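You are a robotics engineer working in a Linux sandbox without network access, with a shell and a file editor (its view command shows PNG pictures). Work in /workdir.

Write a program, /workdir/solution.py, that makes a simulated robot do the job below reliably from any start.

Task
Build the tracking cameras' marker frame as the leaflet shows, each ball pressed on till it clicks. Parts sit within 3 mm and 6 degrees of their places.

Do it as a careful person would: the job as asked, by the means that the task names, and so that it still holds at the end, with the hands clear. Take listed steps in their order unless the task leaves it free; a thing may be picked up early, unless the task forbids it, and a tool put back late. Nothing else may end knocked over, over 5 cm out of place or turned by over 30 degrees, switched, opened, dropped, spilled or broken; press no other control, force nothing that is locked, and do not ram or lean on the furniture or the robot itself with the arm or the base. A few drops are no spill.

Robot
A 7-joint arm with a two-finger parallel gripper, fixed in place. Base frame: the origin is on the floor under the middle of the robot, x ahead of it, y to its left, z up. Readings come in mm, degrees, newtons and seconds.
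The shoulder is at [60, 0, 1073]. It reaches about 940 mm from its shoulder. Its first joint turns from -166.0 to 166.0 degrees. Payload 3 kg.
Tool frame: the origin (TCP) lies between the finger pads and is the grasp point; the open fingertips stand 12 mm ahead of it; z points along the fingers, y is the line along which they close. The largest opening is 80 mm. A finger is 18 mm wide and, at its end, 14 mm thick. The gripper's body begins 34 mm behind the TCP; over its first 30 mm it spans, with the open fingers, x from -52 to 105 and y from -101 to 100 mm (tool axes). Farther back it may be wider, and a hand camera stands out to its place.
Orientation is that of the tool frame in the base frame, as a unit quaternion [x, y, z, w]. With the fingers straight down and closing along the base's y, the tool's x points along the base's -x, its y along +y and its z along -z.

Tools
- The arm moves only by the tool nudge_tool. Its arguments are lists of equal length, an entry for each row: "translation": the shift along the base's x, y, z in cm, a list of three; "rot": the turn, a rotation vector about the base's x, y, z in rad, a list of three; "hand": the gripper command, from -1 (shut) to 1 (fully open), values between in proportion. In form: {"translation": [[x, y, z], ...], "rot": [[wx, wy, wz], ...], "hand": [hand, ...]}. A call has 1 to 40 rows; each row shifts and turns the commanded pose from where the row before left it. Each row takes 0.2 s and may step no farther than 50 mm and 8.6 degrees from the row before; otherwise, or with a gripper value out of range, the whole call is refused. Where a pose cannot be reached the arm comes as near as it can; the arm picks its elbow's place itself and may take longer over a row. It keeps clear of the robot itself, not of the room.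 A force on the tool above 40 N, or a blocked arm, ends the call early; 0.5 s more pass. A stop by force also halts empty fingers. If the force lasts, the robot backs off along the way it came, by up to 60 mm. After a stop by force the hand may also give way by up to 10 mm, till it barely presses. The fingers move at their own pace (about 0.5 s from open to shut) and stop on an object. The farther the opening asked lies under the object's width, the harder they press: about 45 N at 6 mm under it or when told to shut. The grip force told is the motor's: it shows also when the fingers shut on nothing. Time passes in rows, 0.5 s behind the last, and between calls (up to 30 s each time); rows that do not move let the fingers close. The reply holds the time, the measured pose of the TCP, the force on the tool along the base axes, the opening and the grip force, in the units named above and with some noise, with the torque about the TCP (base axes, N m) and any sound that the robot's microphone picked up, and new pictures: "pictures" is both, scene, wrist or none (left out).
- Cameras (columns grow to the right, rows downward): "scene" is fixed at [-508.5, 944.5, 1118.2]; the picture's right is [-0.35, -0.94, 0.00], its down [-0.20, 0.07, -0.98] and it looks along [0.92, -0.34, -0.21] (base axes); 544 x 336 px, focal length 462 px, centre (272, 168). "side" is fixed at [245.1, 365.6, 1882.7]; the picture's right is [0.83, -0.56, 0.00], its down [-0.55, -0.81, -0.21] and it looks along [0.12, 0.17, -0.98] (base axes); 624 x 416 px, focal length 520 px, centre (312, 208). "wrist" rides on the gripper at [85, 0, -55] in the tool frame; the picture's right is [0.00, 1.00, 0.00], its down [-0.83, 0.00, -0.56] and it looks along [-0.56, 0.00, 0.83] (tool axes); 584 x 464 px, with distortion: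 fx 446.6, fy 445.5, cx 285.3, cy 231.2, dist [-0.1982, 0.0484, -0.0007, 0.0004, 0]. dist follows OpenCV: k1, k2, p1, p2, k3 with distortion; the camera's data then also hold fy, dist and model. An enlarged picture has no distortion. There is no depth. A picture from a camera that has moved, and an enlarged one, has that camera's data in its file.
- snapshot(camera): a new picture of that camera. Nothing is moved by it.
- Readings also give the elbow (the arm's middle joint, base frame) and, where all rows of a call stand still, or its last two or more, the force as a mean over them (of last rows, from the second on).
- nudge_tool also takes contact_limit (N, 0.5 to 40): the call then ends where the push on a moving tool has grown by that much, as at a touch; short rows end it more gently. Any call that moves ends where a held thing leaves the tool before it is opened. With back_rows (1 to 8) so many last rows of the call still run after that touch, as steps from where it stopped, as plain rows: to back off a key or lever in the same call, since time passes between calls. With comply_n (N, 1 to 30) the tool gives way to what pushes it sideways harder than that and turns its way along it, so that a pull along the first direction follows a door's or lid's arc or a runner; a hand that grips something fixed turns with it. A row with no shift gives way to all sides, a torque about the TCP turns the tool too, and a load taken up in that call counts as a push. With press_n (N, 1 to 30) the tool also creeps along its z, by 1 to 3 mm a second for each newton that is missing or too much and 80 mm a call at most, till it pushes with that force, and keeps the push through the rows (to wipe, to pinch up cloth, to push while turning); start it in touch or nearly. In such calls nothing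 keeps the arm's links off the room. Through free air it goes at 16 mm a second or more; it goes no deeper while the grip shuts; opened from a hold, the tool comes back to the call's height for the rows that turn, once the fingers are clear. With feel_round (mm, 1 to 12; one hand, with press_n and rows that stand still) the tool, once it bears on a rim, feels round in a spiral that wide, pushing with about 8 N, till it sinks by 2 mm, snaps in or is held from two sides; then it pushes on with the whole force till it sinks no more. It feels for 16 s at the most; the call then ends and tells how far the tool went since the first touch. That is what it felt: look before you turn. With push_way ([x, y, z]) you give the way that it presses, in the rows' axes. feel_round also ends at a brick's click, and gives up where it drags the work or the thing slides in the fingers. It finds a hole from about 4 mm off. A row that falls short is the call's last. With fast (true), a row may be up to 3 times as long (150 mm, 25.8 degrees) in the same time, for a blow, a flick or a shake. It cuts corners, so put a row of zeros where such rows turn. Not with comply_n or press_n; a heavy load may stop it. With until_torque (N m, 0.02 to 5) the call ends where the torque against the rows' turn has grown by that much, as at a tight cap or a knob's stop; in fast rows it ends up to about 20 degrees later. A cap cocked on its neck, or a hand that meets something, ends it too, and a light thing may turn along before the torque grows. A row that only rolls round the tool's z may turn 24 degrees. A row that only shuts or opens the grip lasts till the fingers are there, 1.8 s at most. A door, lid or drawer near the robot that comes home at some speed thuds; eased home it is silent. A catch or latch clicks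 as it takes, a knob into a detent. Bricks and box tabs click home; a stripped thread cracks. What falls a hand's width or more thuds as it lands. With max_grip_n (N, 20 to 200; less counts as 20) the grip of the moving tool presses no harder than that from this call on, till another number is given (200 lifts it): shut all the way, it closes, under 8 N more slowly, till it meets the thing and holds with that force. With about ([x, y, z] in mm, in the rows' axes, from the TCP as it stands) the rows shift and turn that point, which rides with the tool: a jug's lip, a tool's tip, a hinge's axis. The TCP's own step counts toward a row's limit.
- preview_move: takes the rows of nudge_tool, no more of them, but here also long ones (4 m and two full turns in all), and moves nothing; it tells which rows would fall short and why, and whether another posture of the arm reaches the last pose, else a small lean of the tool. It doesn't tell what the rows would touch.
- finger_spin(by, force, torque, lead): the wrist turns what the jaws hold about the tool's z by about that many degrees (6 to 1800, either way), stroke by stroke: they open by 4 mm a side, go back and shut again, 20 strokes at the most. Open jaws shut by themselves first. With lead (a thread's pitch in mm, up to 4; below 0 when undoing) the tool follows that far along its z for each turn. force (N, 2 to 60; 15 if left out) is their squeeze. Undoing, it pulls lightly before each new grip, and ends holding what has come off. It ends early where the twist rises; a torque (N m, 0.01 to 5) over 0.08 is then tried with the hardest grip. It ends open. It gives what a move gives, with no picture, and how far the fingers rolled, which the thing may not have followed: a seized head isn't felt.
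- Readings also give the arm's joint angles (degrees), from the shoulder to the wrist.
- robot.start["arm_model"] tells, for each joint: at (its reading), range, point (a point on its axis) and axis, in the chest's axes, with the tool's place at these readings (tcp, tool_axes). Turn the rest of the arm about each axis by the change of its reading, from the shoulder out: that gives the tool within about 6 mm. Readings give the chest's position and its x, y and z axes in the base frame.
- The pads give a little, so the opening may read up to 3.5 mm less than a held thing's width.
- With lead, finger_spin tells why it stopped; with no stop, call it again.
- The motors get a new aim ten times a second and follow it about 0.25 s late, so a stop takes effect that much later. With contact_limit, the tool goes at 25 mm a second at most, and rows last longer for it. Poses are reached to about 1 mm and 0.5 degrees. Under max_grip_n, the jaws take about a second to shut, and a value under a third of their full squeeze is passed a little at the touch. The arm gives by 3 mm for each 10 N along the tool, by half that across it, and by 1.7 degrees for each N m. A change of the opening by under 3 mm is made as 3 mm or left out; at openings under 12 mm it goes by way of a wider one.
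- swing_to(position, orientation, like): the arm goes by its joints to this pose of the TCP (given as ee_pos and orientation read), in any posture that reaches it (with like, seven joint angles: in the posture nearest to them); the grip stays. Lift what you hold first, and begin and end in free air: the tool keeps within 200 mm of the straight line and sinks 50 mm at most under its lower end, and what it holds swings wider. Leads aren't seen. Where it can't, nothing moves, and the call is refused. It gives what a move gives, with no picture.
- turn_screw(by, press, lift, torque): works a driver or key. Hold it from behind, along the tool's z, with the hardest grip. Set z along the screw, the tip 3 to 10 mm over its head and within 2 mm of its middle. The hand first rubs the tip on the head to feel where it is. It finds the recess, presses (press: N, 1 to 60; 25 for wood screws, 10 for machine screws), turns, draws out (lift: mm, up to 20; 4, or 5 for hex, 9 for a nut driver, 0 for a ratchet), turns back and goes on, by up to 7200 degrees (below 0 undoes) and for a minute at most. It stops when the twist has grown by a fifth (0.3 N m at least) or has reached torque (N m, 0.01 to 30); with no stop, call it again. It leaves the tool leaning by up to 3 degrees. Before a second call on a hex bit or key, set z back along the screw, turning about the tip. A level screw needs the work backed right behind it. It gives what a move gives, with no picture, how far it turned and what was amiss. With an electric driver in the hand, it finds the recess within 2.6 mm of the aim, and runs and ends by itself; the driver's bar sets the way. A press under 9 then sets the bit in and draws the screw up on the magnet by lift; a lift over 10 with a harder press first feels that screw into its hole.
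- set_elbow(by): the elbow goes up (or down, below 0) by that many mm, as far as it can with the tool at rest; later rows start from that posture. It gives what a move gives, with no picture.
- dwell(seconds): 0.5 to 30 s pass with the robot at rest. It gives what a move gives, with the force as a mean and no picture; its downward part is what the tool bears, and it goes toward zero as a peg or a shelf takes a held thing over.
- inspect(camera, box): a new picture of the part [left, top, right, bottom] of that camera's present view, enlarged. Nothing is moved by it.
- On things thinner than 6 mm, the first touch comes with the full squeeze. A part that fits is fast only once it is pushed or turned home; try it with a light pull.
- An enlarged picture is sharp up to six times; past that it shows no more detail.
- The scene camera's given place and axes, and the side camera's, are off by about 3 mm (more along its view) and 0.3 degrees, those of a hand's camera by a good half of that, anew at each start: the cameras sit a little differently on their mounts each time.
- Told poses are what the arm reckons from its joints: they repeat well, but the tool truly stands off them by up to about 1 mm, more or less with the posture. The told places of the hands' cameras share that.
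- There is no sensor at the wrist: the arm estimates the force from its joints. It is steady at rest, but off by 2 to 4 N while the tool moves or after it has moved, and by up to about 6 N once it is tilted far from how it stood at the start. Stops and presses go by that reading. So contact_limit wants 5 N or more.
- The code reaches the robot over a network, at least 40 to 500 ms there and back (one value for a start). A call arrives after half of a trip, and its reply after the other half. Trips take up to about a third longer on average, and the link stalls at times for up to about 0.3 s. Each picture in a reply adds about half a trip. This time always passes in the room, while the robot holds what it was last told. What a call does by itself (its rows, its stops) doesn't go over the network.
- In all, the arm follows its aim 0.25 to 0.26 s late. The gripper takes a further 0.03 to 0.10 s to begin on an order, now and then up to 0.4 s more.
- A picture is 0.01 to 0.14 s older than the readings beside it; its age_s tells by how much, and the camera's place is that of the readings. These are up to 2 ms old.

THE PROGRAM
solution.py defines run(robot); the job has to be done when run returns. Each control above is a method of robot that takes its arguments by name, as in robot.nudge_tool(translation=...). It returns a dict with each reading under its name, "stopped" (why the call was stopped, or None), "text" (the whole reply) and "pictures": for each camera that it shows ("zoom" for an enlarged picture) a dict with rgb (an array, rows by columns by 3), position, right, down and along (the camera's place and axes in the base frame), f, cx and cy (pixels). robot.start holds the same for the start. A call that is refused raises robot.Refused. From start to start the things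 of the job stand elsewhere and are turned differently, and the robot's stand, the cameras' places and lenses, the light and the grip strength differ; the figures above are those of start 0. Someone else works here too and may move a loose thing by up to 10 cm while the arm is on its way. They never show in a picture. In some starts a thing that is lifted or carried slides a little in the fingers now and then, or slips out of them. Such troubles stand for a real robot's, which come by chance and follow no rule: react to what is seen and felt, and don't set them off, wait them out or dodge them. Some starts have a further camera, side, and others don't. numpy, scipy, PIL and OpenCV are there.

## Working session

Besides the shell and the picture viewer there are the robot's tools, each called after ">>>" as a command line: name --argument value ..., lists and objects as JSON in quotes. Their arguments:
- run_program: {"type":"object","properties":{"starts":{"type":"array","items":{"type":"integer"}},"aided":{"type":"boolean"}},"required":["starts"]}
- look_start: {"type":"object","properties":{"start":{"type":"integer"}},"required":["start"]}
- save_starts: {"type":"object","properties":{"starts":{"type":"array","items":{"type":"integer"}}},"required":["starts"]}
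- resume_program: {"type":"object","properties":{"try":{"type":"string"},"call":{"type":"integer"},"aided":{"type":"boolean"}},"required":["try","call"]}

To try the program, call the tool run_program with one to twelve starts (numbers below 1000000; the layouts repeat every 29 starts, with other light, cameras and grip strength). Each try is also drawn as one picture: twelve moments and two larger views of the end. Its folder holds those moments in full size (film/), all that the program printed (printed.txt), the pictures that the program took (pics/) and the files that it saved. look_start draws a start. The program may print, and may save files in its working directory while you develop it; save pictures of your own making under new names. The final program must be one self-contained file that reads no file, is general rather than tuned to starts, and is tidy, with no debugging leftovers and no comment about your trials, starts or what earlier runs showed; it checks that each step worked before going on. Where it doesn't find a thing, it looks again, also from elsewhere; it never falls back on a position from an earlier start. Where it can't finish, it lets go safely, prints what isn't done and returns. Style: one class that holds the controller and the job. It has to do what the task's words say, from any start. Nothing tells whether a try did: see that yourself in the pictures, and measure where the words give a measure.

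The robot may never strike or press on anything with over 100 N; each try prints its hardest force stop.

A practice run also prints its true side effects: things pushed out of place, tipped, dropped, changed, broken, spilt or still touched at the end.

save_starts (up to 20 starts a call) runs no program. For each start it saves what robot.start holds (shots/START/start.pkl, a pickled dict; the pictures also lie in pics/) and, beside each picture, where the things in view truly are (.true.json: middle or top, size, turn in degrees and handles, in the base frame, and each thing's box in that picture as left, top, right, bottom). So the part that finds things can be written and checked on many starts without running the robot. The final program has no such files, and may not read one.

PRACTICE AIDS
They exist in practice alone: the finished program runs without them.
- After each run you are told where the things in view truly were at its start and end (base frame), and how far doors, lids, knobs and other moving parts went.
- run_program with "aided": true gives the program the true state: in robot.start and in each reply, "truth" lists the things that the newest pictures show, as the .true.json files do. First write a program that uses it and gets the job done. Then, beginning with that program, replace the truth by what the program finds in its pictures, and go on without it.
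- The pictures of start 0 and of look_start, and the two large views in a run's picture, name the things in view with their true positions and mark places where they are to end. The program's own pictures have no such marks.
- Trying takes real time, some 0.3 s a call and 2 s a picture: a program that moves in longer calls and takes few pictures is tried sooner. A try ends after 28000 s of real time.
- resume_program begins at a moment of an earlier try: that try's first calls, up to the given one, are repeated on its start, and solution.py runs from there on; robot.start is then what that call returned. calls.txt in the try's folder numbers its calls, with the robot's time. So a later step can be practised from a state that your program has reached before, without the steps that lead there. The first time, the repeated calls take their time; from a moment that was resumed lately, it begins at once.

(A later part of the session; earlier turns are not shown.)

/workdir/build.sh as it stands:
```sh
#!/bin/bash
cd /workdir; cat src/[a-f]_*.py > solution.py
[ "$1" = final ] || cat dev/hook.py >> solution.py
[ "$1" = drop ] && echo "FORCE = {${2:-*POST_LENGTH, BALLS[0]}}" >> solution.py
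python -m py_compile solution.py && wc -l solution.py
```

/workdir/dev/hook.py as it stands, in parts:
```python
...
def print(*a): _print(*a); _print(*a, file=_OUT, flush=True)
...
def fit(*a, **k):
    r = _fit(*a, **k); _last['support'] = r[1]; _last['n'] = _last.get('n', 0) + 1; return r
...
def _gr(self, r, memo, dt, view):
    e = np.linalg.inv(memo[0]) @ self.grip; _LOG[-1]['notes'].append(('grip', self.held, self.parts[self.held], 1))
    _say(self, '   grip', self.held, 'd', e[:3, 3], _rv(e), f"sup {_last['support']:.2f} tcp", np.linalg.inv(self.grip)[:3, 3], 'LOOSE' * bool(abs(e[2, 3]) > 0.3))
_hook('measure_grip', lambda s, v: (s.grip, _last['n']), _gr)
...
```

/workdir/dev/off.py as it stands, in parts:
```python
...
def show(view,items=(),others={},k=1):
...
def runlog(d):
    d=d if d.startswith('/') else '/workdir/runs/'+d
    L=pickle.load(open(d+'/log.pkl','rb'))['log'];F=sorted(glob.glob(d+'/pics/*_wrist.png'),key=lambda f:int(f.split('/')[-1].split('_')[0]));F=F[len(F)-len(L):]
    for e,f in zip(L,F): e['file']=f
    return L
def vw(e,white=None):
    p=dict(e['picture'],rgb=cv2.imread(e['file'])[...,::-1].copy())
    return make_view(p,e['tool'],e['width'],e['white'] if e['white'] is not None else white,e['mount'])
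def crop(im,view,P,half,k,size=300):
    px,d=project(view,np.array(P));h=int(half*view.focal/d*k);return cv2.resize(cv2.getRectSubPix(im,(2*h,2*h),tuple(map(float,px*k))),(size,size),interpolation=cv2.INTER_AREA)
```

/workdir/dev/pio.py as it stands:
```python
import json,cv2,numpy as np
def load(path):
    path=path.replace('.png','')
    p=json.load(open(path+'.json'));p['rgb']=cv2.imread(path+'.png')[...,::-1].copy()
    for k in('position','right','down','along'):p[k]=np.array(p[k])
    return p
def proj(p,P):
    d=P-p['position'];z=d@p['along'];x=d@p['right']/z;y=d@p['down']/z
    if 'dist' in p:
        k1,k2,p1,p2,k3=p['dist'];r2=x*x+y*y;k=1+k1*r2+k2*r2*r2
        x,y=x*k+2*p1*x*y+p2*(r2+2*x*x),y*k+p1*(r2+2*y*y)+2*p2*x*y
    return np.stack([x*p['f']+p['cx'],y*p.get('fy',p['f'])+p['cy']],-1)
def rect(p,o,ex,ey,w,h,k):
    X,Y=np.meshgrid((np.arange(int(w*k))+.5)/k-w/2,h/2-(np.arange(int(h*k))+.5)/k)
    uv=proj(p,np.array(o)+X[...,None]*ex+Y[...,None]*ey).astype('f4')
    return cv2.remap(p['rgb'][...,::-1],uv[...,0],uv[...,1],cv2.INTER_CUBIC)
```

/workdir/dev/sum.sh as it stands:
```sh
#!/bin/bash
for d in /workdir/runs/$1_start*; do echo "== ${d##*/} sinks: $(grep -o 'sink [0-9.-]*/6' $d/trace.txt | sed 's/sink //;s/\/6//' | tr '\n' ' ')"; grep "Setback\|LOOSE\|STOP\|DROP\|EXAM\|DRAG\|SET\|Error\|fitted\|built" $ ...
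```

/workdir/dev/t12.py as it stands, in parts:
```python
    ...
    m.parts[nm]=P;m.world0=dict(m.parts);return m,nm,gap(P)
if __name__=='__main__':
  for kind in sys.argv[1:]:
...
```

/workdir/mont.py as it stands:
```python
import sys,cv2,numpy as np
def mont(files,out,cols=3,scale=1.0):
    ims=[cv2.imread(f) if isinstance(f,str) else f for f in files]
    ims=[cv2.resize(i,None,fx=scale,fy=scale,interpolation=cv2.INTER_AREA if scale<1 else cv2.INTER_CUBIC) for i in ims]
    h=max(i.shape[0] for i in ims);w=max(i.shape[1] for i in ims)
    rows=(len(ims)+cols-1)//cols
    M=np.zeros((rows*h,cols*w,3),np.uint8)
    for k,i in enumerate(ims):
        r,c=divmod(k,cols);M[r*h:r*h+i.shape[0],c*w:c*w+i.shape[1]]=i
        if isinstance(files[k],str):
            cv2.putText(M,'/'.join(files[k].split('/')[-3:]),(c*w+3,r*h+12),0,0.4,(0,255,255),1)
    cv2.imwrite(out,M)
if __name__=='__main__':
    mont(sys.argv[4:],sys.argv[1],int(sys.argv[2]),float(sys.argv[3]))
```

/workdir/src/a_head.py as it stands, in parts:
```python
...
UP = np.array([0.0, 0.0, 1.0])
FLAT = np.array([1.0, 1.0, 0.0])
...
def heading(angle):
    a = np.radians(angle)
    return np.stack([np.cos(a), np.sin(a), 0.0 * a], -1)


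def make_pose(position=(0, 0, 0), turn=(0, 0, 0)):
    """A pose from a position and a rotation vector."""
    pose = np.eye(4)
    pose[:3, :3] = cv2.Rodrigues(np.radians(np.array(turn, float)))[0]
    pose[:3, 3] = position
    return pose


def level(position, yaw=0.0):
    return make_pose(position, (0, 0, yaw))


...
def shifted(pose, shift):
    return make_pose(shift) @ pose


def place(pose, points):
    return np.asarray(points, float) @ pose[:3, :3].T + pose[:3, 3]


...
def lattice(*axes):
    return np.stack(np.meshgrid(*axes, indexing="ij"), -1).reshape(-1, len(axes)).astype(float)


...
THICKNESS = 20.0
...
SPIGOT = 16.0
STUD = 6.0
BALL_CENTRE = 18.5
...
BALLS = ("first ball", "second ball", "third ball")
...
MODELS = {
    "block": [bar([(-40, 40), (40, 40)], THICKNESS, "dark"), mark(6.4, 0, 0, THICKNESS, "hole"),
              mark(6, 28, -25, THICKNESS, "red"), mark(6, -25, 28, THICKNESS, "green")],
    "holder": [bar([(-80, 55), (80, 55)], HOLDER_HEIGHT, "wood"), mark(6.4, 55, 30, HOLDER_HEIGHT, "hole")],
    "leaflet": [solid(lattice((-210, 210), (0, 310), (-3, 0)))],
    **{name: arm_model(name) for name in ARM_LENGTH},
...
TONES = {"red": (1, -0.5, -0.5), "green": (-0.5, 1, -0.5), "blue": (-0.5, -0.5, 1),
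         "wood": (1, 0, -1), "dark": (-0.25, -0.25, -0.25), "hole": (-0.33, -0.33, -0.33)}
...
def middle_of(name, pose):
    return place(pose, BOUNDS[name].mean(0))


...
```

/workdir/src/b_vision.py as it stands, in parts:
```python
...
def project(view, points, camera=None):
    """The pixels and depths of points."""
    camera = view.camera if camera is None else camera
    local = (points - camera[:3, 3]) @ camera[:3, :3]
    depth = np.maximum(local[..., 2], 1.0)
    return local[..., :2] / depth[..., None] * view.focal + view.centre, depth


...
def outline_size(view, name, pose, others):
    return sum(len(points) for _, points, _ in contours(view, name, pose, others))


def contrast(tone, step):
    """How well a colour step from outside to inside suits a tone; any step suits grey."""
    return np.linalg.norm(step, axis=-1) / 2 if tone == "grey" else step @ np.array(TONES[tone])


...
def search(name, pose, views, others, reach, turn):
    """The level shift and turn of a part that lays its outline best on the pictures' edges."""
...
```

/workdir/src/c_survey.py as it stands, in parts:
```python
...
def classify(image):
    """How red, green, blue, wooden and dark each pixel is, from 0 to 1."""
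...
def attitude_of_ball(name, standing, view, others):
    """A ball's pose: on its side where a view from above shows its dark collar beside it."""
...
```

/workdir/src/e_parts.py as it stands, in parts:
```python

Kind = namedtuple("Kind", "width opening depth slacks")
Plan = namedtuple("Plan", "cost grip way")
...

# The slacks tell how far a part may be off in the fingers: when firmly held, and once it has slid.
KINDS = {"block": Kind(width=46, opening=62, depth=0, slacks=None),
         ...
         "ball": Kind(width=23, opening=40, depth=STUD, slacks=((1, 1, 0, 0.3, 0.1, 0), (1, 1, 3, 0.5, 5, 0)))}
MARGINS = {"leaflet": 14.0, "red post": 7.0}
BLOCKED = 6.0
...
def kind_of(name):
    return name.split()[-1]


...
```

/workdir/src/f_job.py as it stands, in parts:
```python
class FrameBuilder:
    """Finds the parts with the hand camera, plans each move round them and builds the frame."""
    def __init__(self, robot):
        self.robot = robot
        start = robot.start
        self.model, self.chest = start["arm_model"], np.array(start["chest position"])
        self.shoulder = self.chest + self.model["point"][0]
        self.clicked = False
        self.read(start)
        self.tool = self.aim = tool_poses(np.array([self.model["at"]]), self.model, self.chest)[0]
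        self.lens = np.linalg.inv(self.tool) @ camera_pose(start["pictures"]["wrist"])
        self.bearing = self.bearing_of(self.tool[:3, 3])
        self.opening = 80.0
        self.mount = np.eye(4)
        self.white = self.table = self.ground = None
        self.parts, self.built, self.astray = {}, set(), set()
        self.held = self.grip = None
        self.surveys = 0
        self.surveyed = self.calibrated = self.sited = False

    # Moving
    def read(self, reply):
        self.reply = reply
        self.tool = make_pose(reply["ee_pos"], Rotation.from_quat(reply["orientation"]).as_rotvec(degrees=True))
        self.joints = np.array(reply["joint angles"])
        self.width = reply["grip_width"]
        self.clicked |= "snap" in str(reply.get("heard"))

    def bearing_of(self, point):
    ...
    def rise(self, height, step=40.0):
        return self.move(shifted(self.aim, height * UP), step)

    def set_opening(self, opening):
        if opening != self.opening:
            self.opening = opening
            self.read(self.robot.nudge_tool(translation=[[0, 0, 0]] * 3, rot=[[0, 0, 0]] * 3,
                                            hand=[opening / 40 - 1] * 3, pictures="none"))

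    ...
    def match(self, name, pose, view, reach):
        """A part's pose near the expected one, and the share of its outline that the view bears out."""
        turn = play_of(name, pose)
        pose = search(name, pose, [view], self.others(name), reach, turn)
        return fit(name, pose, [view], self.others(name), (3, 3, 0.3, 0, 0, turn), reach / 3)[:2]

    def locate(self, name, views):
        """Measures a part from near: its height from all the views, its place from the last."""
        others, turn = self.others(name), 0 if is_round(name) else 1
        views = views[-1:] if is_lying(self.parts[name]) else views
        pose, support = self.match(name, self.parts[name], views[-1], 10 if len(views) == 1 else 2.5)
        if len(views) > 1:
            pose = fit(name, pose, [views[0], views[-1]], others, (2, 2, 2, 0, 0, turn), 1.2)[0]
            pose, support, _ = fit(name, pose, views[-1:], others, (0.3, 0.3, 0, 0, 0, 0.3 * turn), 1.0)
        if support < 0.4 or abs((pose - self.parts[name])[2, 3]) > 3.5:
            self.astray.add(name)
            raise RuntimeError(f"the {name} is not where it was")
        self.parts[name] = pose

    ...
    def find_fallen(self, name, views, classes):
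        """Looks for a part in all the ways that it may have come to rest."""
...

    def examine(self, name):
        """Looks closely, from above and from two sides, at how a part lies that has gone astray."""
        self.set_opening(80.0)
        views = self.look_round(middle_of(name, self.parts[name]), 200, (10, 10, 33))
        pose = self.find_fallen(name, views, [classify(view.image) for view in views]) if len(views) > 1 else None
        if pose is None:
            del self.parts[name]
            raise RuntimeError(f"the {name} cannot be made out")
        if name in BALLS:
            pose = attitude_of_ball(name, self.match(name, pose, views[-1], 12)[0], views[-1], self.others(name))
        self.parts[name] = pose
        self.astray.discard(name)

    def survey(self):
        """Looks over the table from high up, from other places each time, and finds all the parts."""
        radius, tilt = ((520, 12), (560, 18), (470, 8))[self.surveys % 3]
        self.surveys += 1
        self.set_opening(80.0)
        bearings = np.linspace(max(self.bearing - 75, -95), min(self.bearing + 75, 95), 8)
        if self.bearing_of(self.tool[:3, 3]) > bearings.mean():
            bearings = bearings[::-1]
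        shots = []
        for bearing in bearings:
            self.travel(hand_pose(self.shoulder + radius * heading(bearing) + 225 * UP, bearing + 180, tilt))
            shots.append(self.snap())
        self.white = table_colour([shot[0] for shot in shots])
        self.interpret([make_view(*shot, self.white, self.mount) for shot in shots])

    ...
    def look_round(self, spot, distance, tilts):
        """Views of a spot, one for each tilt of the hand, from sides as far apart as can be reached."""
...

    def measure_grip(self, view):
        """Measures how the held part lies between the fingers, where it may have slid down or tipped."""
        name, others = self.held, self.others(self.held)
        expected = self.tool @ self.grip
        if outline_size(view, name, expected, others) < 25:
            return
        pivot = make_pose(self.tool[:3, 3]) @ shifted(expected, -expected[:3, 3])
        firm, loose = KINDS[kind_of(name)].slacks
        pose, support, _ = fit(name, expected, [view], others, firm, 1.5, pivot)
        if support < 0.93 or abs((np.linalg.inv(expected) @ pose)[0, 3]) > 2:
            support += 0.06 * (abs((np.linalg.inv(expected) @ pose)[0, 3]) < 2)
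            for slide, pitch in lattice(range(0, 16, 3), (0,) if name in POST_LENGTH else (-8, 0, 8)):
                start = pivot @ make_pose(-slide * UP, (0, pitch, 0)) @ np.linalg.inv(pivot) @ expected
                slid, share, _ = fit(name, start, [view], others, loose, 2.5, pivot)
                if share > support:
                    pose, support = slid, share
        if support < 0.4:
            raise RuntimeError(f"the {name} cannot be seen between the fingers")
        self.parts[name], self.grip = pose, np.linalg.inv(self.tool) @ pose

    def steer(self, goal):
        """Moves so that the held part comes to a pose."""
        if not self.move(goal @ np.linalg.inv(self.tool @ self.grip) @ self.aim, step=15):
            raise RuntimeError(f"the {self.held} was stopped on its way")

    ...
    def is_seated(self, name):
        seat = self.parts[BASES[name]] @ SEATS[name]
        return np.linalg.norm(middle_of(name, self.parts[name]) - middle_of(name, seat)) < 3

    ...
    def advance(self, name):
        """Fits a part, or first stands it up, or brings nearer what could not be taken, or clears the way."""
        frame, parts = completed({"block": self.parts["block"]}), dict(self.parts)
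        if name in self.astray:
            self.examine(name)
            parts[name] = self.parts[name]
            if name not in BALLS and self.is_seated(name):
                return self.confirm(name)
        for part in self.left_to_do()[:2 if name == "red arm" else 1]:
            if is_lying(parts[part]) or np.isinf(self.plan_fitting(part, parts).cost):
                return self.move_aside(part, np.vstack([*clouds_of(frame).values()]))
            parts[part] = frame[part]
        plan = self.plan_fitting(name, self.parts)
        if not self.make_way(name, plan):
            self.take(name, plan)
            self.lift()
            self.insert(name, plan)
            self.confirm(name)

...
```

View /workdir/tmp/a.png

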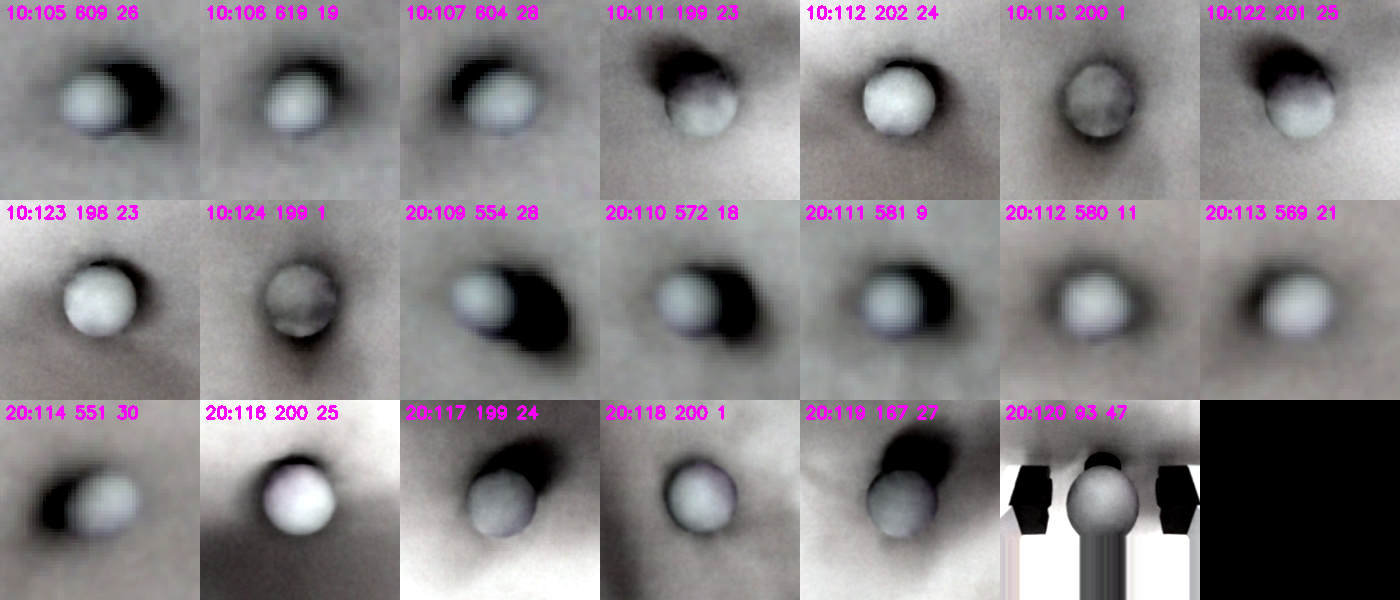

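```bash
cd /workdir/dev; cat > t18.py <<'E'
import off
from off import *
rng=np.random.default_rng(0)
cases=[]
for r,groups,P in (('021_start10',[(111,112,113),(122,123,124),(133,134,135),(111,),(112,),(113,),(122,),(124,)],(750,-115)),('021_start20',[(116,117,118),(116,),(117,),(118,),(119,),(120,)],(445,424))):
    L=runlog(r)
    for g in groups: cases.append((r,g,[vw(L[i-1]) for i in g],level((*P,L[g[0]]['table']))))
def run(gain):
    off.contrast=lambda tone,step: np.linalg.norm(step,axis=-1)*gain if tone=='grey' else step@np.array(TONES[tone])
    print('gain',gain)
    for r,g,V,T in cases:
        out=[];n='third ball'
        for k in range(8):
            R=20 if len(V)>1 else 10
            P=shifted(T,rng.uniform(-1,1,3)*FLAT*R*0.7)
            P=search(n,P,V,{},R,0)
            if len(V)>1: P=search(n,P,V,{},5,0)
            P,s,_=fit(n,P,V,{},(3,3,0.3,0,0,0),2 if len(V)>1 else 3.3)
            out.append((np.linalg.norm((P-T)[:2,3]),s))
        out=np.array(out)
        neg=[fit(n,search(n,shifted(T,45*heading(a)),V,{},10,0),V,{},(3,3,.3,0,0,0),3.3)[1] for a in range(0,360,60)]
        print(r[-2:],g,'err',out[:,0].round(0).astype(int),'sup',out[:,1].min().round(2),out[:,1].max().round(2),'neg',np.round(max(neg),2))
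for g in (0.5,1,2): run(g)
E
python t18.py
```

```text
gain 0.5
10 (111, 112, 113) err [0 0 0 0 0 0 0 0] sup 0.59 0.59 neg 0.02
10 (122, 123, 124) err [0 0 0 0 0 0 0 0] sup 0.68 0.69 neg 0.03
10 (133, 134, 135) err [0 0 0 0 0 0 0 0] sup 0.6 0.6 neg 0.02
10 (111,) err [0 0 8 0 0 0 8 8] sup 0.17 0.53 neg 0.05
10 (112,) err [1 1 1 1 1 1 1 1] sup 0.79 0.82 neg 0.06
10 (113,) err [0 0 0 0 0 0 0 0] sup 0.47 0.48 neg 0.0
10 (122,) err [ 8 17  0  8  9  0  4  5] sup 0.14 0.71 neg 0.08
10 (124,) err [0 0 0 0 0 0 0 0] sup 0.52 0.52 neg 0.0
20 (116, 117, 118) err [1 1 1 1 1 1 1 1] sup 0.59 0.6 neg 0.05
20 (116,) err [1 1 1 1 1 1 1 1] sup 0.69 0.72 neg 0.05
20 (117,) err [0 0 0 0 0 0 0 0] sup 0.64 0.64 neg 0.11
20 (118,) err [2 2 2 2 2 2 2 2] sup 0.52 0.56 neg 0.0
20 (119,) err [1 1 1 1 1 1 1 1] sup 0.7 0.7 neg 0.11
20 (120,) err [1 1 1 1 1 1 1 1] sup 0.87 0.87 neg 0.1
gain 1
10 (111, 112, 113) err [0 0 0 0 0 0 0 0] sup 0.69 0.7 neg 0.1
10 (122, 123, 124) err [0 0 0 0 0 0 0 0] sup 0.74 0.76 neg 0.1
10 (133, 134, 135) err [0 0 0 0 0 0 0 0] sup 0.66 0.66 neg 0.09
10 (111,) err [ 0  8 17 17  8  0 15  8] sup 0.27 0.71 neg 0.21
10 (112,) err [1 1 1 1 1 1 1 1] sup 0.8 0.82 neg 0.15
10 (113,) err [0 0 0 0 0 0 0 0] sup 0.61 0.62 neg 0.12
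10 (122,) err [ 8  8  8  9  8  8  9 13] sup 0.26 0.47 neg 0.14
10 (124,) err [0 0 0 0 0 0 0 0] sup 0.59 0.59 neg 0.2
20 (116, 117, 118) err [1 1 1 1 1 1 1 1] sup 0.64 0.64 neg 0.08
20 (116,) err [1 1 1 1 1 1 1 1] sup 0.72 0.72 neg 0.14
20 (117,) err [0 0 0 0 0 0 0 0] sup 0.7 0.71 neg 0.11
20 (118,) err [2 2 2 2 2 2 2 2] sup 0.52 0.56 neg 0.13
20 (119,) err [ 1 16 16  1  1  1  1  1] sup 0.3 0.8 neg 0.15
20 (120,) err [1 1 1 1 1 1 1 1] sup 0.93 0.93 neg 0.11
gain 2
10 (111, 112, 113) err [0 0 0 0 0 0 0 0] sup 0.7 0.7 neg 0.36
10 (122, 123, 124) err [0 0 0 0 0 0 0 0] sup 0.75 0.76 neg 0.33
10 (133, 134, 135) err [0 0 0 0 0 0 0 0] sup 0.67 0.68 neg 0.34
10 (111,) err [ 0  0  0  9  9 13 17  9] sup 0.38 0.73 neg 0.47
10 (112,) err [1 1 1 1 1 1 1 1] sup 0.79 0.8 neg 0.39
10 (113,) err [0 0 0 0 0 0 0 0] sup 0.61 0.62 neg 0.42
10 (122,) err [ 9 14  0  0 14 12  0 12] sup 0.35 0.83 neg 0.48
10 (124,) err [1 1 0 1 1 0 1 1] sup 0.62 0.77 neg 0.47
20 (116, 117, 118) err [1 1 1 1 1 1 1 1] sup 0.64 0.64 neg 0.32
20 (116,) err [1 1 4 1 1 1 1 1] sup 0.44 0.72 neg 0.42
20 (117,) err [0 0 0 0 0 0 0 0] sup 0.7 0.71 neg 0.43
20 (118,) err [2 2 2 2 2 2 2 2] sup 0.56 0.59 neg 0.4
20 (119,) err [ 1  1 17  1  1 16  1  1] sup 0.3 0.86 neg 0.43
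20 (120,) err [1 1 1 5 1 1 1 1] sup 0.3 0.93 neg 0.43
```

```bash
cd /workdir && python - <<'E'
p='src/f_job.py';s=open(p).read()
old=s[s.index('    def measure_grip(self, view):'):s.index('    def steer(self, goal):')]
new='''    def measure_grip(self, view):
        """Measures how the held part lies between the fingers, where it may have slid down or tipped."""
        name, others, kind = self.held, self.others(self.held), KINDS[kind_of(self.held)]
        expected = self.tool @ self.grip
        if outline_size(view, name, expected, others) < 25:
            return
        pivot = make_pose(self.tool[:3, 3]) @ shifted(expected, -expected[:3, 3])
        pose, support, _ = fit(name, expected, [view], others, kind.firm, 1.5, pivot)
        trusted = abs((np.linalg.inv(expected) @ pose)[0, 3]) < 2
        merit = (support - 0.4) * outline_size(view, name, pose, others) * (1.12 if trusted else 1)
        for slide, roll, pitch in kind.slips if support < 0.93 or not trusted else ():
            start = pivot @ make_pose(-slide * UP, (roll, pitch, 0)) @ np.linalg.inv(pivot) @ expected
            slid, share, _ = fit(name, start, [view], others, kind.loose, 2.5, pivot)
            pose, merit = max((pose, merit), (slid, (share - 0.4) * outline_size(view, name, slid, others)),
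                              key=lambda found: found[1])
        if merit <= 0:
            raise RuntimeError(f"the {name} cannot be seen between the fingers")
        self.parts[name], self.grip = pose, np.linalg.inv(self.tool) @ pose

'''
s=s.replace(old,new)
s=s.replace('''        pose, support = self.match(name, self.parts[name], views[-1], 10 if len(views) == 1 else 2.5)
''','''        pose, support = max((self.match(name, self.parts[name], views[-1], reach)
                             for reach in ((10, 3) if len(views) == 1 else (2.5,))), key=lambda found: found[1])
''')
old=s[s.index('    def examine(self, name):'):s.index('    def survey(self):')]
new='''    def make_out_ball(self, name, views):
        """A ball's pose, standing or lying, from near views round the place where it was last seen."""
        known, others = self.parts[name], self.others(name)
        floor = min(place(known, piece.points)[:, 2].min() for piece in MODELS[name])
        pose = make_pose(place(known, BALL_CENTRE * UP) * FLAT + floor * UP)
        for reach in (24, 6):
            pose = search(name, pose, views, others, reach, 0)
        pose, support = self.match(name, pose, views[-1], 5)
        return attitude_of_ball(name, pose, views[-1], others) if support > 0.25 else None

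    def examine(self, name):
        """Looks closely, from two sides and from above, at how a part lies that has gone astray."""
        self.set_opening(80.0)
        views = self.look_round(middle_of(name, self.parts[name]), 200, (10, 10, 33))
        if len(views) < 2:
            raise RuntimeError(f"the {name} is out of reach")
        pose = (self.make_out_ball(name, views) if name in BALLS
                else self.find_fallen(name, views, [classify(view.image) for view in views]))
        if pose is None:
            del self.parts[name]
            raise RuntimeError(f"the {name} cannot be made out")
        self.parts[name] = pose
        self.astray.discard(name)

'''
s=s.replace(old,new)
s=s.replace('''        self.clicked = False
        for _ in range(16):
            if self.clicked or self.reply["contact_force"][2] > 30 or not self.rise(-1.2):
                break
        return self.clicked
''','''        self.snapped.discard(self.held)
        for _ in range(16):
            if self.held in self.snapped or self.reply["contact_force"][2] > 30 or not self.rise(-1.2):
                break
        return self.held in self.snapped
''')
s=s.replace('''        self.clicked |= "snap" in str(reply.get("heard"))
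''','''        if "snap" in str(reply.get("heard")):
            self.snapped.add(self.held)
''')
s=s.replace('''        self.clicked = False
        self.read(start)
''','''        self.held = self.grip = None
        self.parts, self.built, self.astray, self.snapped = {}, set(), set(), set()
        self.read(start)
''')
s=s.replace('''        self.parts, self.built, self.astray = {}, set(), set()
        self.held = self.grip = None
        self.surveys''','''        self.surveys''')
s=s.replace('''            if name not in BALLS and self.is_seated(name):''','''            if self.is_seated(name) and (name not in BALLS or name in self.snapped):''')
open(p,'w').write(s)
p='src/e_parts.py';s=open(p).read()
s=s.replace('"width opening depth slacks"','"width opening depth firm loose slips"')
old=s[s.index('# The slacks tell'):s.index('MARGINS =')]
new='''# firm and loose: how far a part may be off in the fingers, as taken and once it has moved in them.
# slips: the slides, rolls and pitches from which a part that has moved is sought.
KINDS = {
    "block": Kind(width=46, opening=62, depth=0, firm=None, loose=None, slips=None),
    "arm": Kind(width=26, opening=44, depth=THICKNESS, firm=(1, 1, 0, 0, 0, 1), loose=(1, 1, 3, 0.5, 5, 1),
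                slips=lattice(range(0, 13, 3), [0], (-8, 0, 8))),
    "post": Kind(width=17, opening=32, depth=SPIGOT, firm=(1, 1, 0, 0.3, 0.1, 0), loose=(0.3, 1, 3, 0.3, 0.1, 0),
                 slips=lattice(range(0, 19, 3), [0], [0])),
    "ball": Kind(width=23, opening=40, depth=STUD, firm=(1, 0.6, 0, 2, 0.1, 0), loose=(0.7, 0.4, 2, 6, 4, 0),
                 slips=lattice((0, 3), (-9, 0, 9), (-9, 0, 9))),
}
'''
s=s.replace(old,new);open(p,'w').write(s)
p='src/b_vision.py';s=open(p).read()
s=s.replace('np.linalg.norm(step, axis=-1) / 2 if tone','0.7 * np.linalg.norm(step, axis=-1) if tone');open(p,'w').write(s)
E
cd dev; cat > t15.py <<'E'
from off import *
import os
ims=[]
for d in sorted(glob.glob('/workdir/runs/01[67]*')+glob.glob('/workdir/runs/02*')):
    if not os.path.exists(d+'/log.pkl'): continue
    L=runlog(d);prev=None
    for i,e in enumerate(L):
        n=e['held']
        if n and sys.argv[1] in n and any(x[0]=='grip' for x in e['notes']):
            if prev is None: g0=e['grip'];cnt=0
            cnt+=1
            if cnt<=1:
                v=vw(e);b=FrameBuilder.__new__(FrameBuilder);b.held=n;b.tool=e['tool'];b.grip=g0;b.parts=dict(e['parts'])
                try: b.measure_grip(v)
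                except RuntimeError as x: print(x)
                E=np.linalg.inv(g0)@b.grip;rv=Rotation.from_matrix(E[:3,:3]).as_rotvec(degrees=True)
                if 'ball' in n or abs(E[2,3])>.3: print(d.split('/')[-1],i+1,n,E[:3,3].round(1),rv.round(1),np.linalg.inv(b.grip)[:3,3].round(1))
                if np.abs(rv).max()>2.5 or abs(E[2,3])>1:
                    im=crop(show(v,[(n,b.parts[n])],e['parts'],3),v,e['tool'][:3,3]-6*UP,27,3,300);cv2.putText(im,d[-2:]+':'+str(i+1),(10,30),0,0.8,(255,0,255),2);ims.append(im)
        prev=n
mont(ims,'/workdir/tmp/a.png',5,1)
E
python t15.py post; python t15.py arm; python t15.py ball
```

```text
016_start1 53 blue post [-0.1  0.  -0.7] [ 0.1  0.  -0. ] [ 0.3  0.3 98.2]
020_start2 78 blue post [ -0.1   0.2 -12.2] [0.2 0.  0. ] [  0.3  -0.3 109.1]
020_start2 59 green arm [ 0.4  0.  -3.7] [ 0.  -0.7  0. ] [65.6 -0.1 18.4]
016_start23 58 first ball [ 0.5 -0.7 -0. ] [-0.5  0.   0. ] [-0.2 -0.  18.6]
016_start23 64 second ball [ 0.2  0.3 -0. ] [ 0.4  0.  -0. ] [-0.1  0.1 19.5]
016_start23 70 third ball [ 0.4 -0.8 -0. ] [-0.4  0.  -0. ] [-0.5 -0.  19.3]
017_start12 61 first ball [ 0.7  0.2 -0. ] [ 0.2  0.  -0. ] [-0.8 -0.  18.2]
017_start12 67 second ball [ 0.  -0.5 -0. ] [-0.4  0.  -0. ] [ 0.4 -0.1 20. ]
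017_start12 73 third ball [ 0.4 -0.4 -0. ] [-0.1  0.   0. ] [ 0.  -0.1 18.6]
017_start2 58 first ball [ 0.  -0.4 -0. ] [-0.3  0.   0. ] [-0.1  0.1 18.6]
017_start2 64 second ball [-0.1  0.4 -0. ] [0.4 0.  0. ] [ 0.5  0.2 18.9]
017_start2 70 third ball [-0.5 -0.8 -0. ] [-0.5  0.  -0. ] [ 0.3 -0.  18.8]
017_start26 70 first ball [-0.1 -1.2 -0. ] [-0.6  0.   0. ] [-0.2  0.6 18.6]
017_start26 76 second ball [-1.5 -1.1 -0. ] [-1.3  0.   0. ] [ 0.6  0.4 19.1]
017_start26 82 third ball [-1.5 -1.  -0. ] [-0.2  0.  -0. ] [ 0.4  0.7 19.6]
017_start3 58 first ball [ 1.2 -0.7 -0. ] [-0.4  0.   0. ] [-1.3  0.3 18.7]
017_start3 64 second ball [ 0.7 -0.4  0. ] [-0.2  0.  -0. ] [ 0.2  0.3 19.3]
017_start3 70 third ball [-0.1 -0.4  0. ] [ 0.1  0.  -0. ] [ 0.4  0.4 19.2]
021_start1 87 first ball [ 0.  -0.4  0.6] [-1.3 -0.5  0.1] [ 0.3  0.5 18.1]
021_start1 93 second ball [-0.5 -1.4 -0. ] [-1.6  0.   0. ] [ 0.9 -0.1 19.2]
021_start1 99 third ball [-0.3 -0.3 -0.2] [ 1.4  0.7 -0.1] [ 0.1  0.1 19.9]
021_start10 87 first ball [ 0.1 -0.4  0. ] [-0.3  0.  -0. ] [ 0.2  0.5 18.6]
021_start10 93 second ball [ 0.  -0.3  0. ] [-0.2  0.   0. ] [-0.3  0.5 18.9]
021_start10 99 third ball [-0.8 -2.6 -2.5] [-7.   3.2 -0.6] [-0.7  0.3 21.9]
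021_start20 80 first ball [ 0.1  0.3 -0. ] [ 0.3  0.  -0. ] [ 0.3  0.3 18.8]
021_start20 86 second ball [-0.3 -0.3 -0. ] [-0.3  0.  -0. ] [-0.2  0.1 18.6]
021_start20 92 third ball [-0.6 -2.8 -1.7] [-7.1  2.3  0.2] [ 0.2 -0.3 20.8]
021_start20 121 third ball [-0.2 -0.1 -0. ] [0.1 0.  0. ] [-0.1  0.3 19.3]
021_start5 78 first ball [-0.1 -0.4  0. ] [-0.  0. -0.] [ 0.6  0.5 18.9]
021_start5 84 second ball [-0.3 -2.3 -1.6] [-5.3  1.1  0.5] [-0.4  0.4 20.7]
021_start5 90 third ball [ 0.2 -0.4  0. ] [-0.1  0.   0. ] [-0.1  0.6 18.9]
```

View /workdir/tmp/a.png

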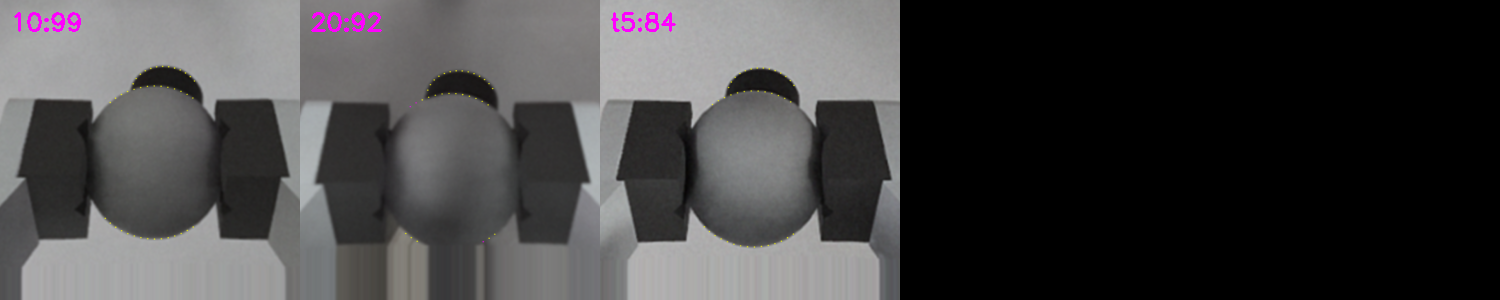

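```bash
cd /workdir && python - <<'E'
p='src/e_parts.py';s=open(p).read()
s=s.replace("slips=lattice((0, 3), (-9, 0, 9), (-9, 0, 9))),","slips=[(slide, 4.6 * side * slide, pitch) for slide, side, pitch in lattice((1, 3, 5), (-1, 0, 1), (-9, 0, 9))]),")
open(p,'w').write(s)
p='dev/hook.py';s=open(p).read()
s=s.replace("""sup {_last['support']:.2f} tcp""","""tcp""")
s=s.replace("'LOOSE' * bool(abs(e[2, 3]) > 0.3))","'LOOSE' * bool(abs(e[2, 3]) > 1))")
open(p,'w').write(s)
E
./build.sh drop "*BALLS"
```

```text
1716 solution.py
```

>>> run_program --starts '[12,26]' --aided true

```text
start 12: the program ran to its end; ended at 1123 s after 713 calls; force stops 0; side effects: none; picture: runs/022_start12/film.png
truly, at the start (base frame, mm): corner block middle [500.0, 427.0, 784.0], turned -162.0 degrees; red arm middle [356.0, 613.0, 784.0], turned -128.0 degrees; green arm middle [253.0, 754.0, 784.0], turned 91.0 degrees; green post middle [713.0, 438.0, 823.0], turned -64.0 degrees; blue post middle [737.0, 388.0, 838.0], turned -64.0 degrees; red post middle [479.0, 608.0, 805.0], turned -117.0 degrees; marker ball middle [708.0, 312.0, 811.0], turned -64.0 degrees; marker ball middle [683.0, 362.0, 811.0], turned -64.0 degrees; marker ball middle [659.0, 411.0, 811.0], turned -64.0 degrees
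truly, at the end (base frame, mm): corner block middle [420.0, 471.0, 784.0], turned -48.0 degrees; red arm middle [491.0, 391.0, 784.0], turned -48.0 degrees; green arm middle [485.0, 528.0, 784.0], turned 41.0 degrees; green post middle [522.0, 560.0, 821.0], turned 87.0 degrees; blue post middle [420.0, 471.0, 836.0], turned -93.0 degrees; red post middle [537.0, 339.0, 809.0], turned 29.0 degrees; marker ball middle [522.0, 560.0, 874.0], turned 178.0 degrees; marker ball middle [452.0, 787.0, 785.0], turned -20.0 degrees; marker ball middle [420.0, 471.0, 904.0], turned -53.0 degrees
Setback: the first ball has left the fingers.
Setback: the second ball has left the fingers.
Setback: the second ball cannot be made out.
Setback: the second ball cannot be made out.
Setback: the second ball cannot be made out.
Setback: the third ball cannot be reached.
Setback: the third ball is not where it was.
Setback: the third ball is not where it was.
Setback: the third ball cannot be made out.
Setback: the third ball is not where it was.
Setback: the third ball is not where it was.
Setback: the third ball is not where it was.
Not fitted: third ball.
cpu 221

start 26: the program ran to its end; ended at 1510 s after 859 calls; force stops 0; side effects: none; picture: runs/022_start26/film.png
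truly, at the start (base frame, mm): corner block middle [509.0, 589.0, 784.0], turned 11.0 degrees; red arm middle [291.0, 589.0, 784.0], turned -33.0 degrees; green arm middle [351.0, 754.0, 784.0], turned -27.0 degrees; green post middle [698.0, 425.0, 823.0], turned -20.0 degrees; blue post middle [749.0, 406.0, 838.0], turned -20.0 degrees; red post middle [536.0, 423.0, 805.0], turned 155.0 degrees; marker ball middle [781.0, 331.0, 811.0], turned -20.0 degrees; marker ball middle [729.0, 350.0, 811.0], turned -20.0 degrees; marker ball middle [677.0, 368.0, 811.0], turned -20.0 degrees
truly, at the end (base frame, mm): corner block middle [451.0, 584.0, 784.0], turned 152.0 degrees; red arm middle [357.0, 634.0, 784.0], turned 152.0 degrees; green arm middle [410.0, 507.0, 784.0], turned -118.0 degrees; green post middle [387.0, 464.0, 821.0], turned -88.0 degrees; blue post middle [451.0, 584.0, 836.0], turned 107.0 degrees; red post middle [296.0, 666.0, 809.0], turned 7.0 degrees; marker ball middle [607.0, 345.0, 787.0], turned 168.0 degrees; marker ball middle [451.0, 584.0, 904.0], turned 162.0 degrees; marker ball middle [521.0, 409.0, 785.0], turned -98.0 degrees; marker holder middle [739.0, 378.0, 788.0], turned -20.0 degrees; charging plug middle [630.0, 683.0, 778.0], turned 141.0 degrees
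Setback: the first ball has left the fingers.
Setback: the second ball has left the fingers.
Setback: the fingers did not close on the third ball.
Setback: the second ball is not where it was.
Setback: the second ball cannot be made out.
Setback: the second ball is not where it was.
Setback: the second ball cannot be seen between the fingers.
Setback: the second ball cannot be seen between the fingers.
Setback: the second ball cannot be seen between the fingers.
Setback: the second ball is not where it was.
Setback: the second ball is not where it was.
Setback: the second ball is not where it was.
Setback: the second ball is not where it was.
Not fitted: second ball, third ball.
cpu 243
```

```bash
cd /workdir && dev/sum.sh 022 150 30
```

```text
== 022_start12 sinks: 6.4 6.1 7.1 6.0 6.2 6.3 6.8 
[440 p57] DROP first ball at [643.96 350.08 838.06] from (array([708., 312., 816.]), 432.0) ['mean force: [3.11, -0.6, 0.45]'] ['follow_corners', '<ge
Setback: the first ball has left the fingers.
[478 p68] EXAM first ball [658.9  411.21 811.91] yaw -0 tilt 0 cpu 1 TRUE ((659.0, 411.0, 811.0), -64.0, 0)
[551 p76] DROP second ball at [605.91 456.68 800.74] from (array([684., 362., 816.]), 543.4) ['mean force: [1.76, -0.88, 1.4]'] ['follow_corners', '<g
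Setback: the second ball has left the fingers.
Setback: the second ball cannot be made out.
Setback: the second ball cannot be made out.
Setback: the second ball cannot be made out.
[706 p120] EXAM second ball [592.62 207.24 786.66] yaw -110 tilt 79 cpu 0 TRUE ((593.0, 208.0, 785.0), 163.0, 79)
[743 p123] SET [617.82 241.52 774.77] False
[804 p132] EXAM third ball [529.64 564.78 786.67] yaw 155 tilt 79 cpu 1 TRUE ((522.0, 560.0, 874.0), 178.0, 0)
Setback: the third ball cannot be reached.
[853 p143] EXAM third ball [474.12 737.37 786.66] yaw 125 tilt 79 cpu 0 TRUE ((476.0, 739.0, 785.0), -20.0, 79)
Setback: the third ball is not where it was.
[922 p155] EXAM third ball [-52.99 848.86 790.24] yaw -0 tilt 0 cpu 0 TRUE ((452.0, 787.0, 785.0), -20.0, 79)
Setback: the third ball is not where it was.
Setback: the third ball cannot be made out.
[1013 p178] EXAM third ball [-52.43 849.19 790.25] yaw -0 tilt 0 cpu 0 TRUE ((452.0, 787.0, 785.0), -20.0, 79)
Setback: the third ball is not where it was.
[1063 p190] EXAM third ball [-52.96 849.06 790.24] yaw -0 tilt 0 cpu 0 TRUE ((452.0, 787.0, 785.0), -20.0, 79)
Setback: the third ball is not where it was.
[1114 p202] EXAM third ball [-52.6  848.86 790.25] yaw -0 tilt 0 cpu 0 TRUE ((452.0, 787.0, 785.0), -20.0, 79)
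Setback: the third ball is not where it was.
Not fitted: third ball.
== 022_start26 sinks: 2.0 2.3 6.3 3.4 2.8 6.6 6.1 6.2 7.4 6.7 
[176 p28] DRAG green arm
[644 p73] DROP first ball at [502.01 566.45 853.98] from (array([676., 368., 816.]), 631.6) ['mean force: [0.44, -0.49, 1.08]'] ['follow_corners', '<g
Setback: the first ball has left the fingers.
[691 p84] EXAM first ball [728.98 349.43 811.7 ] yaw -0 tilt 0 cpu 0 TRUE ((729.0, 350.0, 811.0), -20.0, 0)
[779 p92] DROP second ball at [682.26 363.95 812.39] from (array([780., 330., 816.]), 771.0) ['mean force: [-1.91, 0.18, 0.18]'] ['follow_corners', '<
Setback: the second ball has left the fingers.
[830 p103] EXAM second ball [605.54 639.12 790.02] yaw -0 tilt 0 cpu 0 TRUE ((603.0, 637.0, 787.0), 92.0, 115)
[853 p106] EXAM third ball [603.88 638.79 790.  ] yaw -0 tilt 0 cpu 1 TRUE ((603.0, 637.0, 787.0), 92.0, 115)
Setback: the fingers did not close on the third ball.
[939 p119] EXAM second ball [609.04 629.86 790.01] yaw -0 tilt 0 cpu 0 TRUE ((606.0, 628.0, 787.0), 108.0, 115)
Setback: the second ball is not where it was.
Setback: the second ball cannot be made out.
[1055 p142] EXAM second ball [608.83 629.76 790.02] yaw -0 tilt 0 cpu 1 TRUE ((606.0, 628.0, 787.0), 108.0, 115)
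Setback: the second ball is not where it was.
[1114 p154] EXAM second ball [601.37 625.6  786.42] yaw -145 tilt 79 cpu 1 TRUE ((606.0, 628.0, 787.0), 108.0, 115)
Setback: the second ball cannot be seen between the fingers.
Setback: the second ball cannot be seen between the fingers.
[1236 p169] EXAM second ball [590.25 484.03 788.68] yaw -0 tilt 0 cpu 0 TRUE ((587.0, 483.0, 787.0), 55.0, 114)
Setback: the second ball cannot be seen between the fingers.
[1283 p173]    grip second ball d [-5.02  4.52  1.68] [13.4  14.54  0.47] tcp [-0.28 -0.7  18.62] LOOSE
[1297 p173] SET [526.6  382.88 774.54] False
[1355 p184] EXAM second ball [610.15 347.03 790.01] yaw -0 tilt 0 cpu 0 TRUE ((608.0, 344.0, 787.0), 171.0, 115)
Setback: the second ball is not where it was.
[1398 p196] EXAM second ball [610.2  346.57 790.01] yaw -0 tilt 0 cpu 0 TRUE ((608.0, 344.0, 787.0), 171.0, 115)
Setback: the second ball is not where it was.
[1447 p209] EXAM second ball [608.84 347.76 790.  ] yaw -0 tilt 0 cpu 0 TRUE ((607.0, 345.0, 787.0), 168.0, 114)
Setback: the second ball is not where it was.
[1496 p222] EXAM second ball [608.87 347.86 790.  ] yaw -0 tilt 0 cpu 0 TRUE ((607.0, 345.0, 787.0), 168.0, 114)
Setback: the second ball is not where it was.
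Not fitted: second ball, third ball.
```

```bash
cd /workdir/dev; cat > t19.py <<'E'
from off import *
import re
def exams(r):
    L=runlog(r);out=[]
    for l in open(f'/workdir/runs/{r}/trace.txt'):
        m=re.match(r'\[\d+ p(\d+)\] EXAM \w+ ball',l)
        if m: out.append(int(m[1]))
    return L,out
def loose_balls(e): return [t for t in {tuple(t['centre']):t for t in e['truth'] if t['name']=='marker ball' and t['centre'][2]<800}.values()]
if __name__=='__main__':
  ims=[]
  for r in sys.argv[1:]:
    L,ex=exams(r)
    for i,e in enumerate(L):
        for t in loose_balls(e):
            v=vw(e);P=np.array(t['centre']);px,d=project(v,P)
            if d>260 or not(30<px[0]<630 and 30<px[1]<480): continue
            im=crop(np.clip(v.image[...,::-1]*200,0,255).astype('u1'),v,P,30,1,130)
            im=np.clip((im.astype('f4')-np.median(im))*1.3+150,0,255).astype('u1')
            cv2.putText(im,f"{r[-2:]}:{i+1} t{t['tilt']}",(2,12),0,0.42,(255,0,255),1);ims.append(im)
  mont(ims,'/workdir/tmp/a.png',12,1)
E
python t19.py 022_start12 022_start26; grep -h "SURVEY" ../runs/022_start12/trace.txt | tail -12 | sed 's/.*bb[0-9,-]*//' | tr '\n' ';'; python - <<'E'
from t19 import *
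for r in('022_start12','022_start26'):
    L=runlog(r);last=None
    for i,e in enumerate(L):
        c=sorted((tuple(map(int,t['centre'])),t['tilt']) for t in loose_balls(e))
        for x in c:
            if last is None or all(np.linalg.norm(np.subtract(x[0],y[0]))>6 for y in last): print(i+1,x,end='; ');last=[*(last or []),x]
    print()
E
```

```text
 ra406,680,-0 ga254,692,-0 bp737,389,6 gp713,438,6 rp480,611,-0 fb707,312,22 sb659,411,22 tb683,362,22; fb659,411,22 sb683,362,22 tb647,308,0; sb652,415,22 tb589,205,0; sb763,339,22 tb587,216,-0; sb703,303,21 tb590,205,0; sb591,204,0 tb564,564,0; tb487,721,0; tb-62,841,0; tb-56,845,0; tb-56,847,0; tb-57,845,0; tb-59,845,0;58 ((651, 311, 785), 79); 62 ((646, 306, 785), 79); 66 ((634, 291, 785), 79); 68 ((629, 285, 785), 79); 69 ((624, 279, 785), 79); 71 ((612, 264, 785), 79); 74 ((590, 238, 785), 79); 76 ((584, 231, 785), 79); 77 ((593, 208, 785), 79); 77 ((618, 450, 785), 79); 81 ((615, 456, 785), 79); 85 ((606, 474, 785), 79); 87 ((603, 481, 785), 79); 89 ((600, 487, 785), 79); 93 ((597, 494, 785), 79); 96 ((591, 505, 785), 79); 98 ((587, 514, 785), 79); 100 ((584, 520, 785), 79); 104 ((581, 526, 785), 79); 107 ((572, 545, 785), 79); 109 ((568, 552, 785), 79); 111 ((565, 558, 785), 79); 115 ((562, 564, 785), 79); 118 ((550, 588, 785), 79); 120 ((547, 595, 785), 79); 121 ((543, 602, 785), 79); 123 ((534, 621, 785), 79); 124 ((527, 635, 785), 79); 124 ((617, 236, 789), 0); 126 ((517, 654, 785), 79); 129 ((506, 677, 785), 79); 131 ((501, 687, 785), 79); 133 ((491, 708, 785), 79); 136 ((488, 714, 785), 79); 141 ((479, 732, 785), 79); 143 ((476, 739, 785), 79); 144 ((464, 763, 785), 79); 145 ((459, 772, 785), 79); 149 ((456, 778, 785), 79); 153 ((452, 787, 785), 79); 
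74 ((603, 637, 787), 115); 93 ((608, 344, 787), 115); 109 ((606, 628, 787), 115); 159 ((587, 483, 787), 114); 174 ((521, 409, 785), 79); 
```

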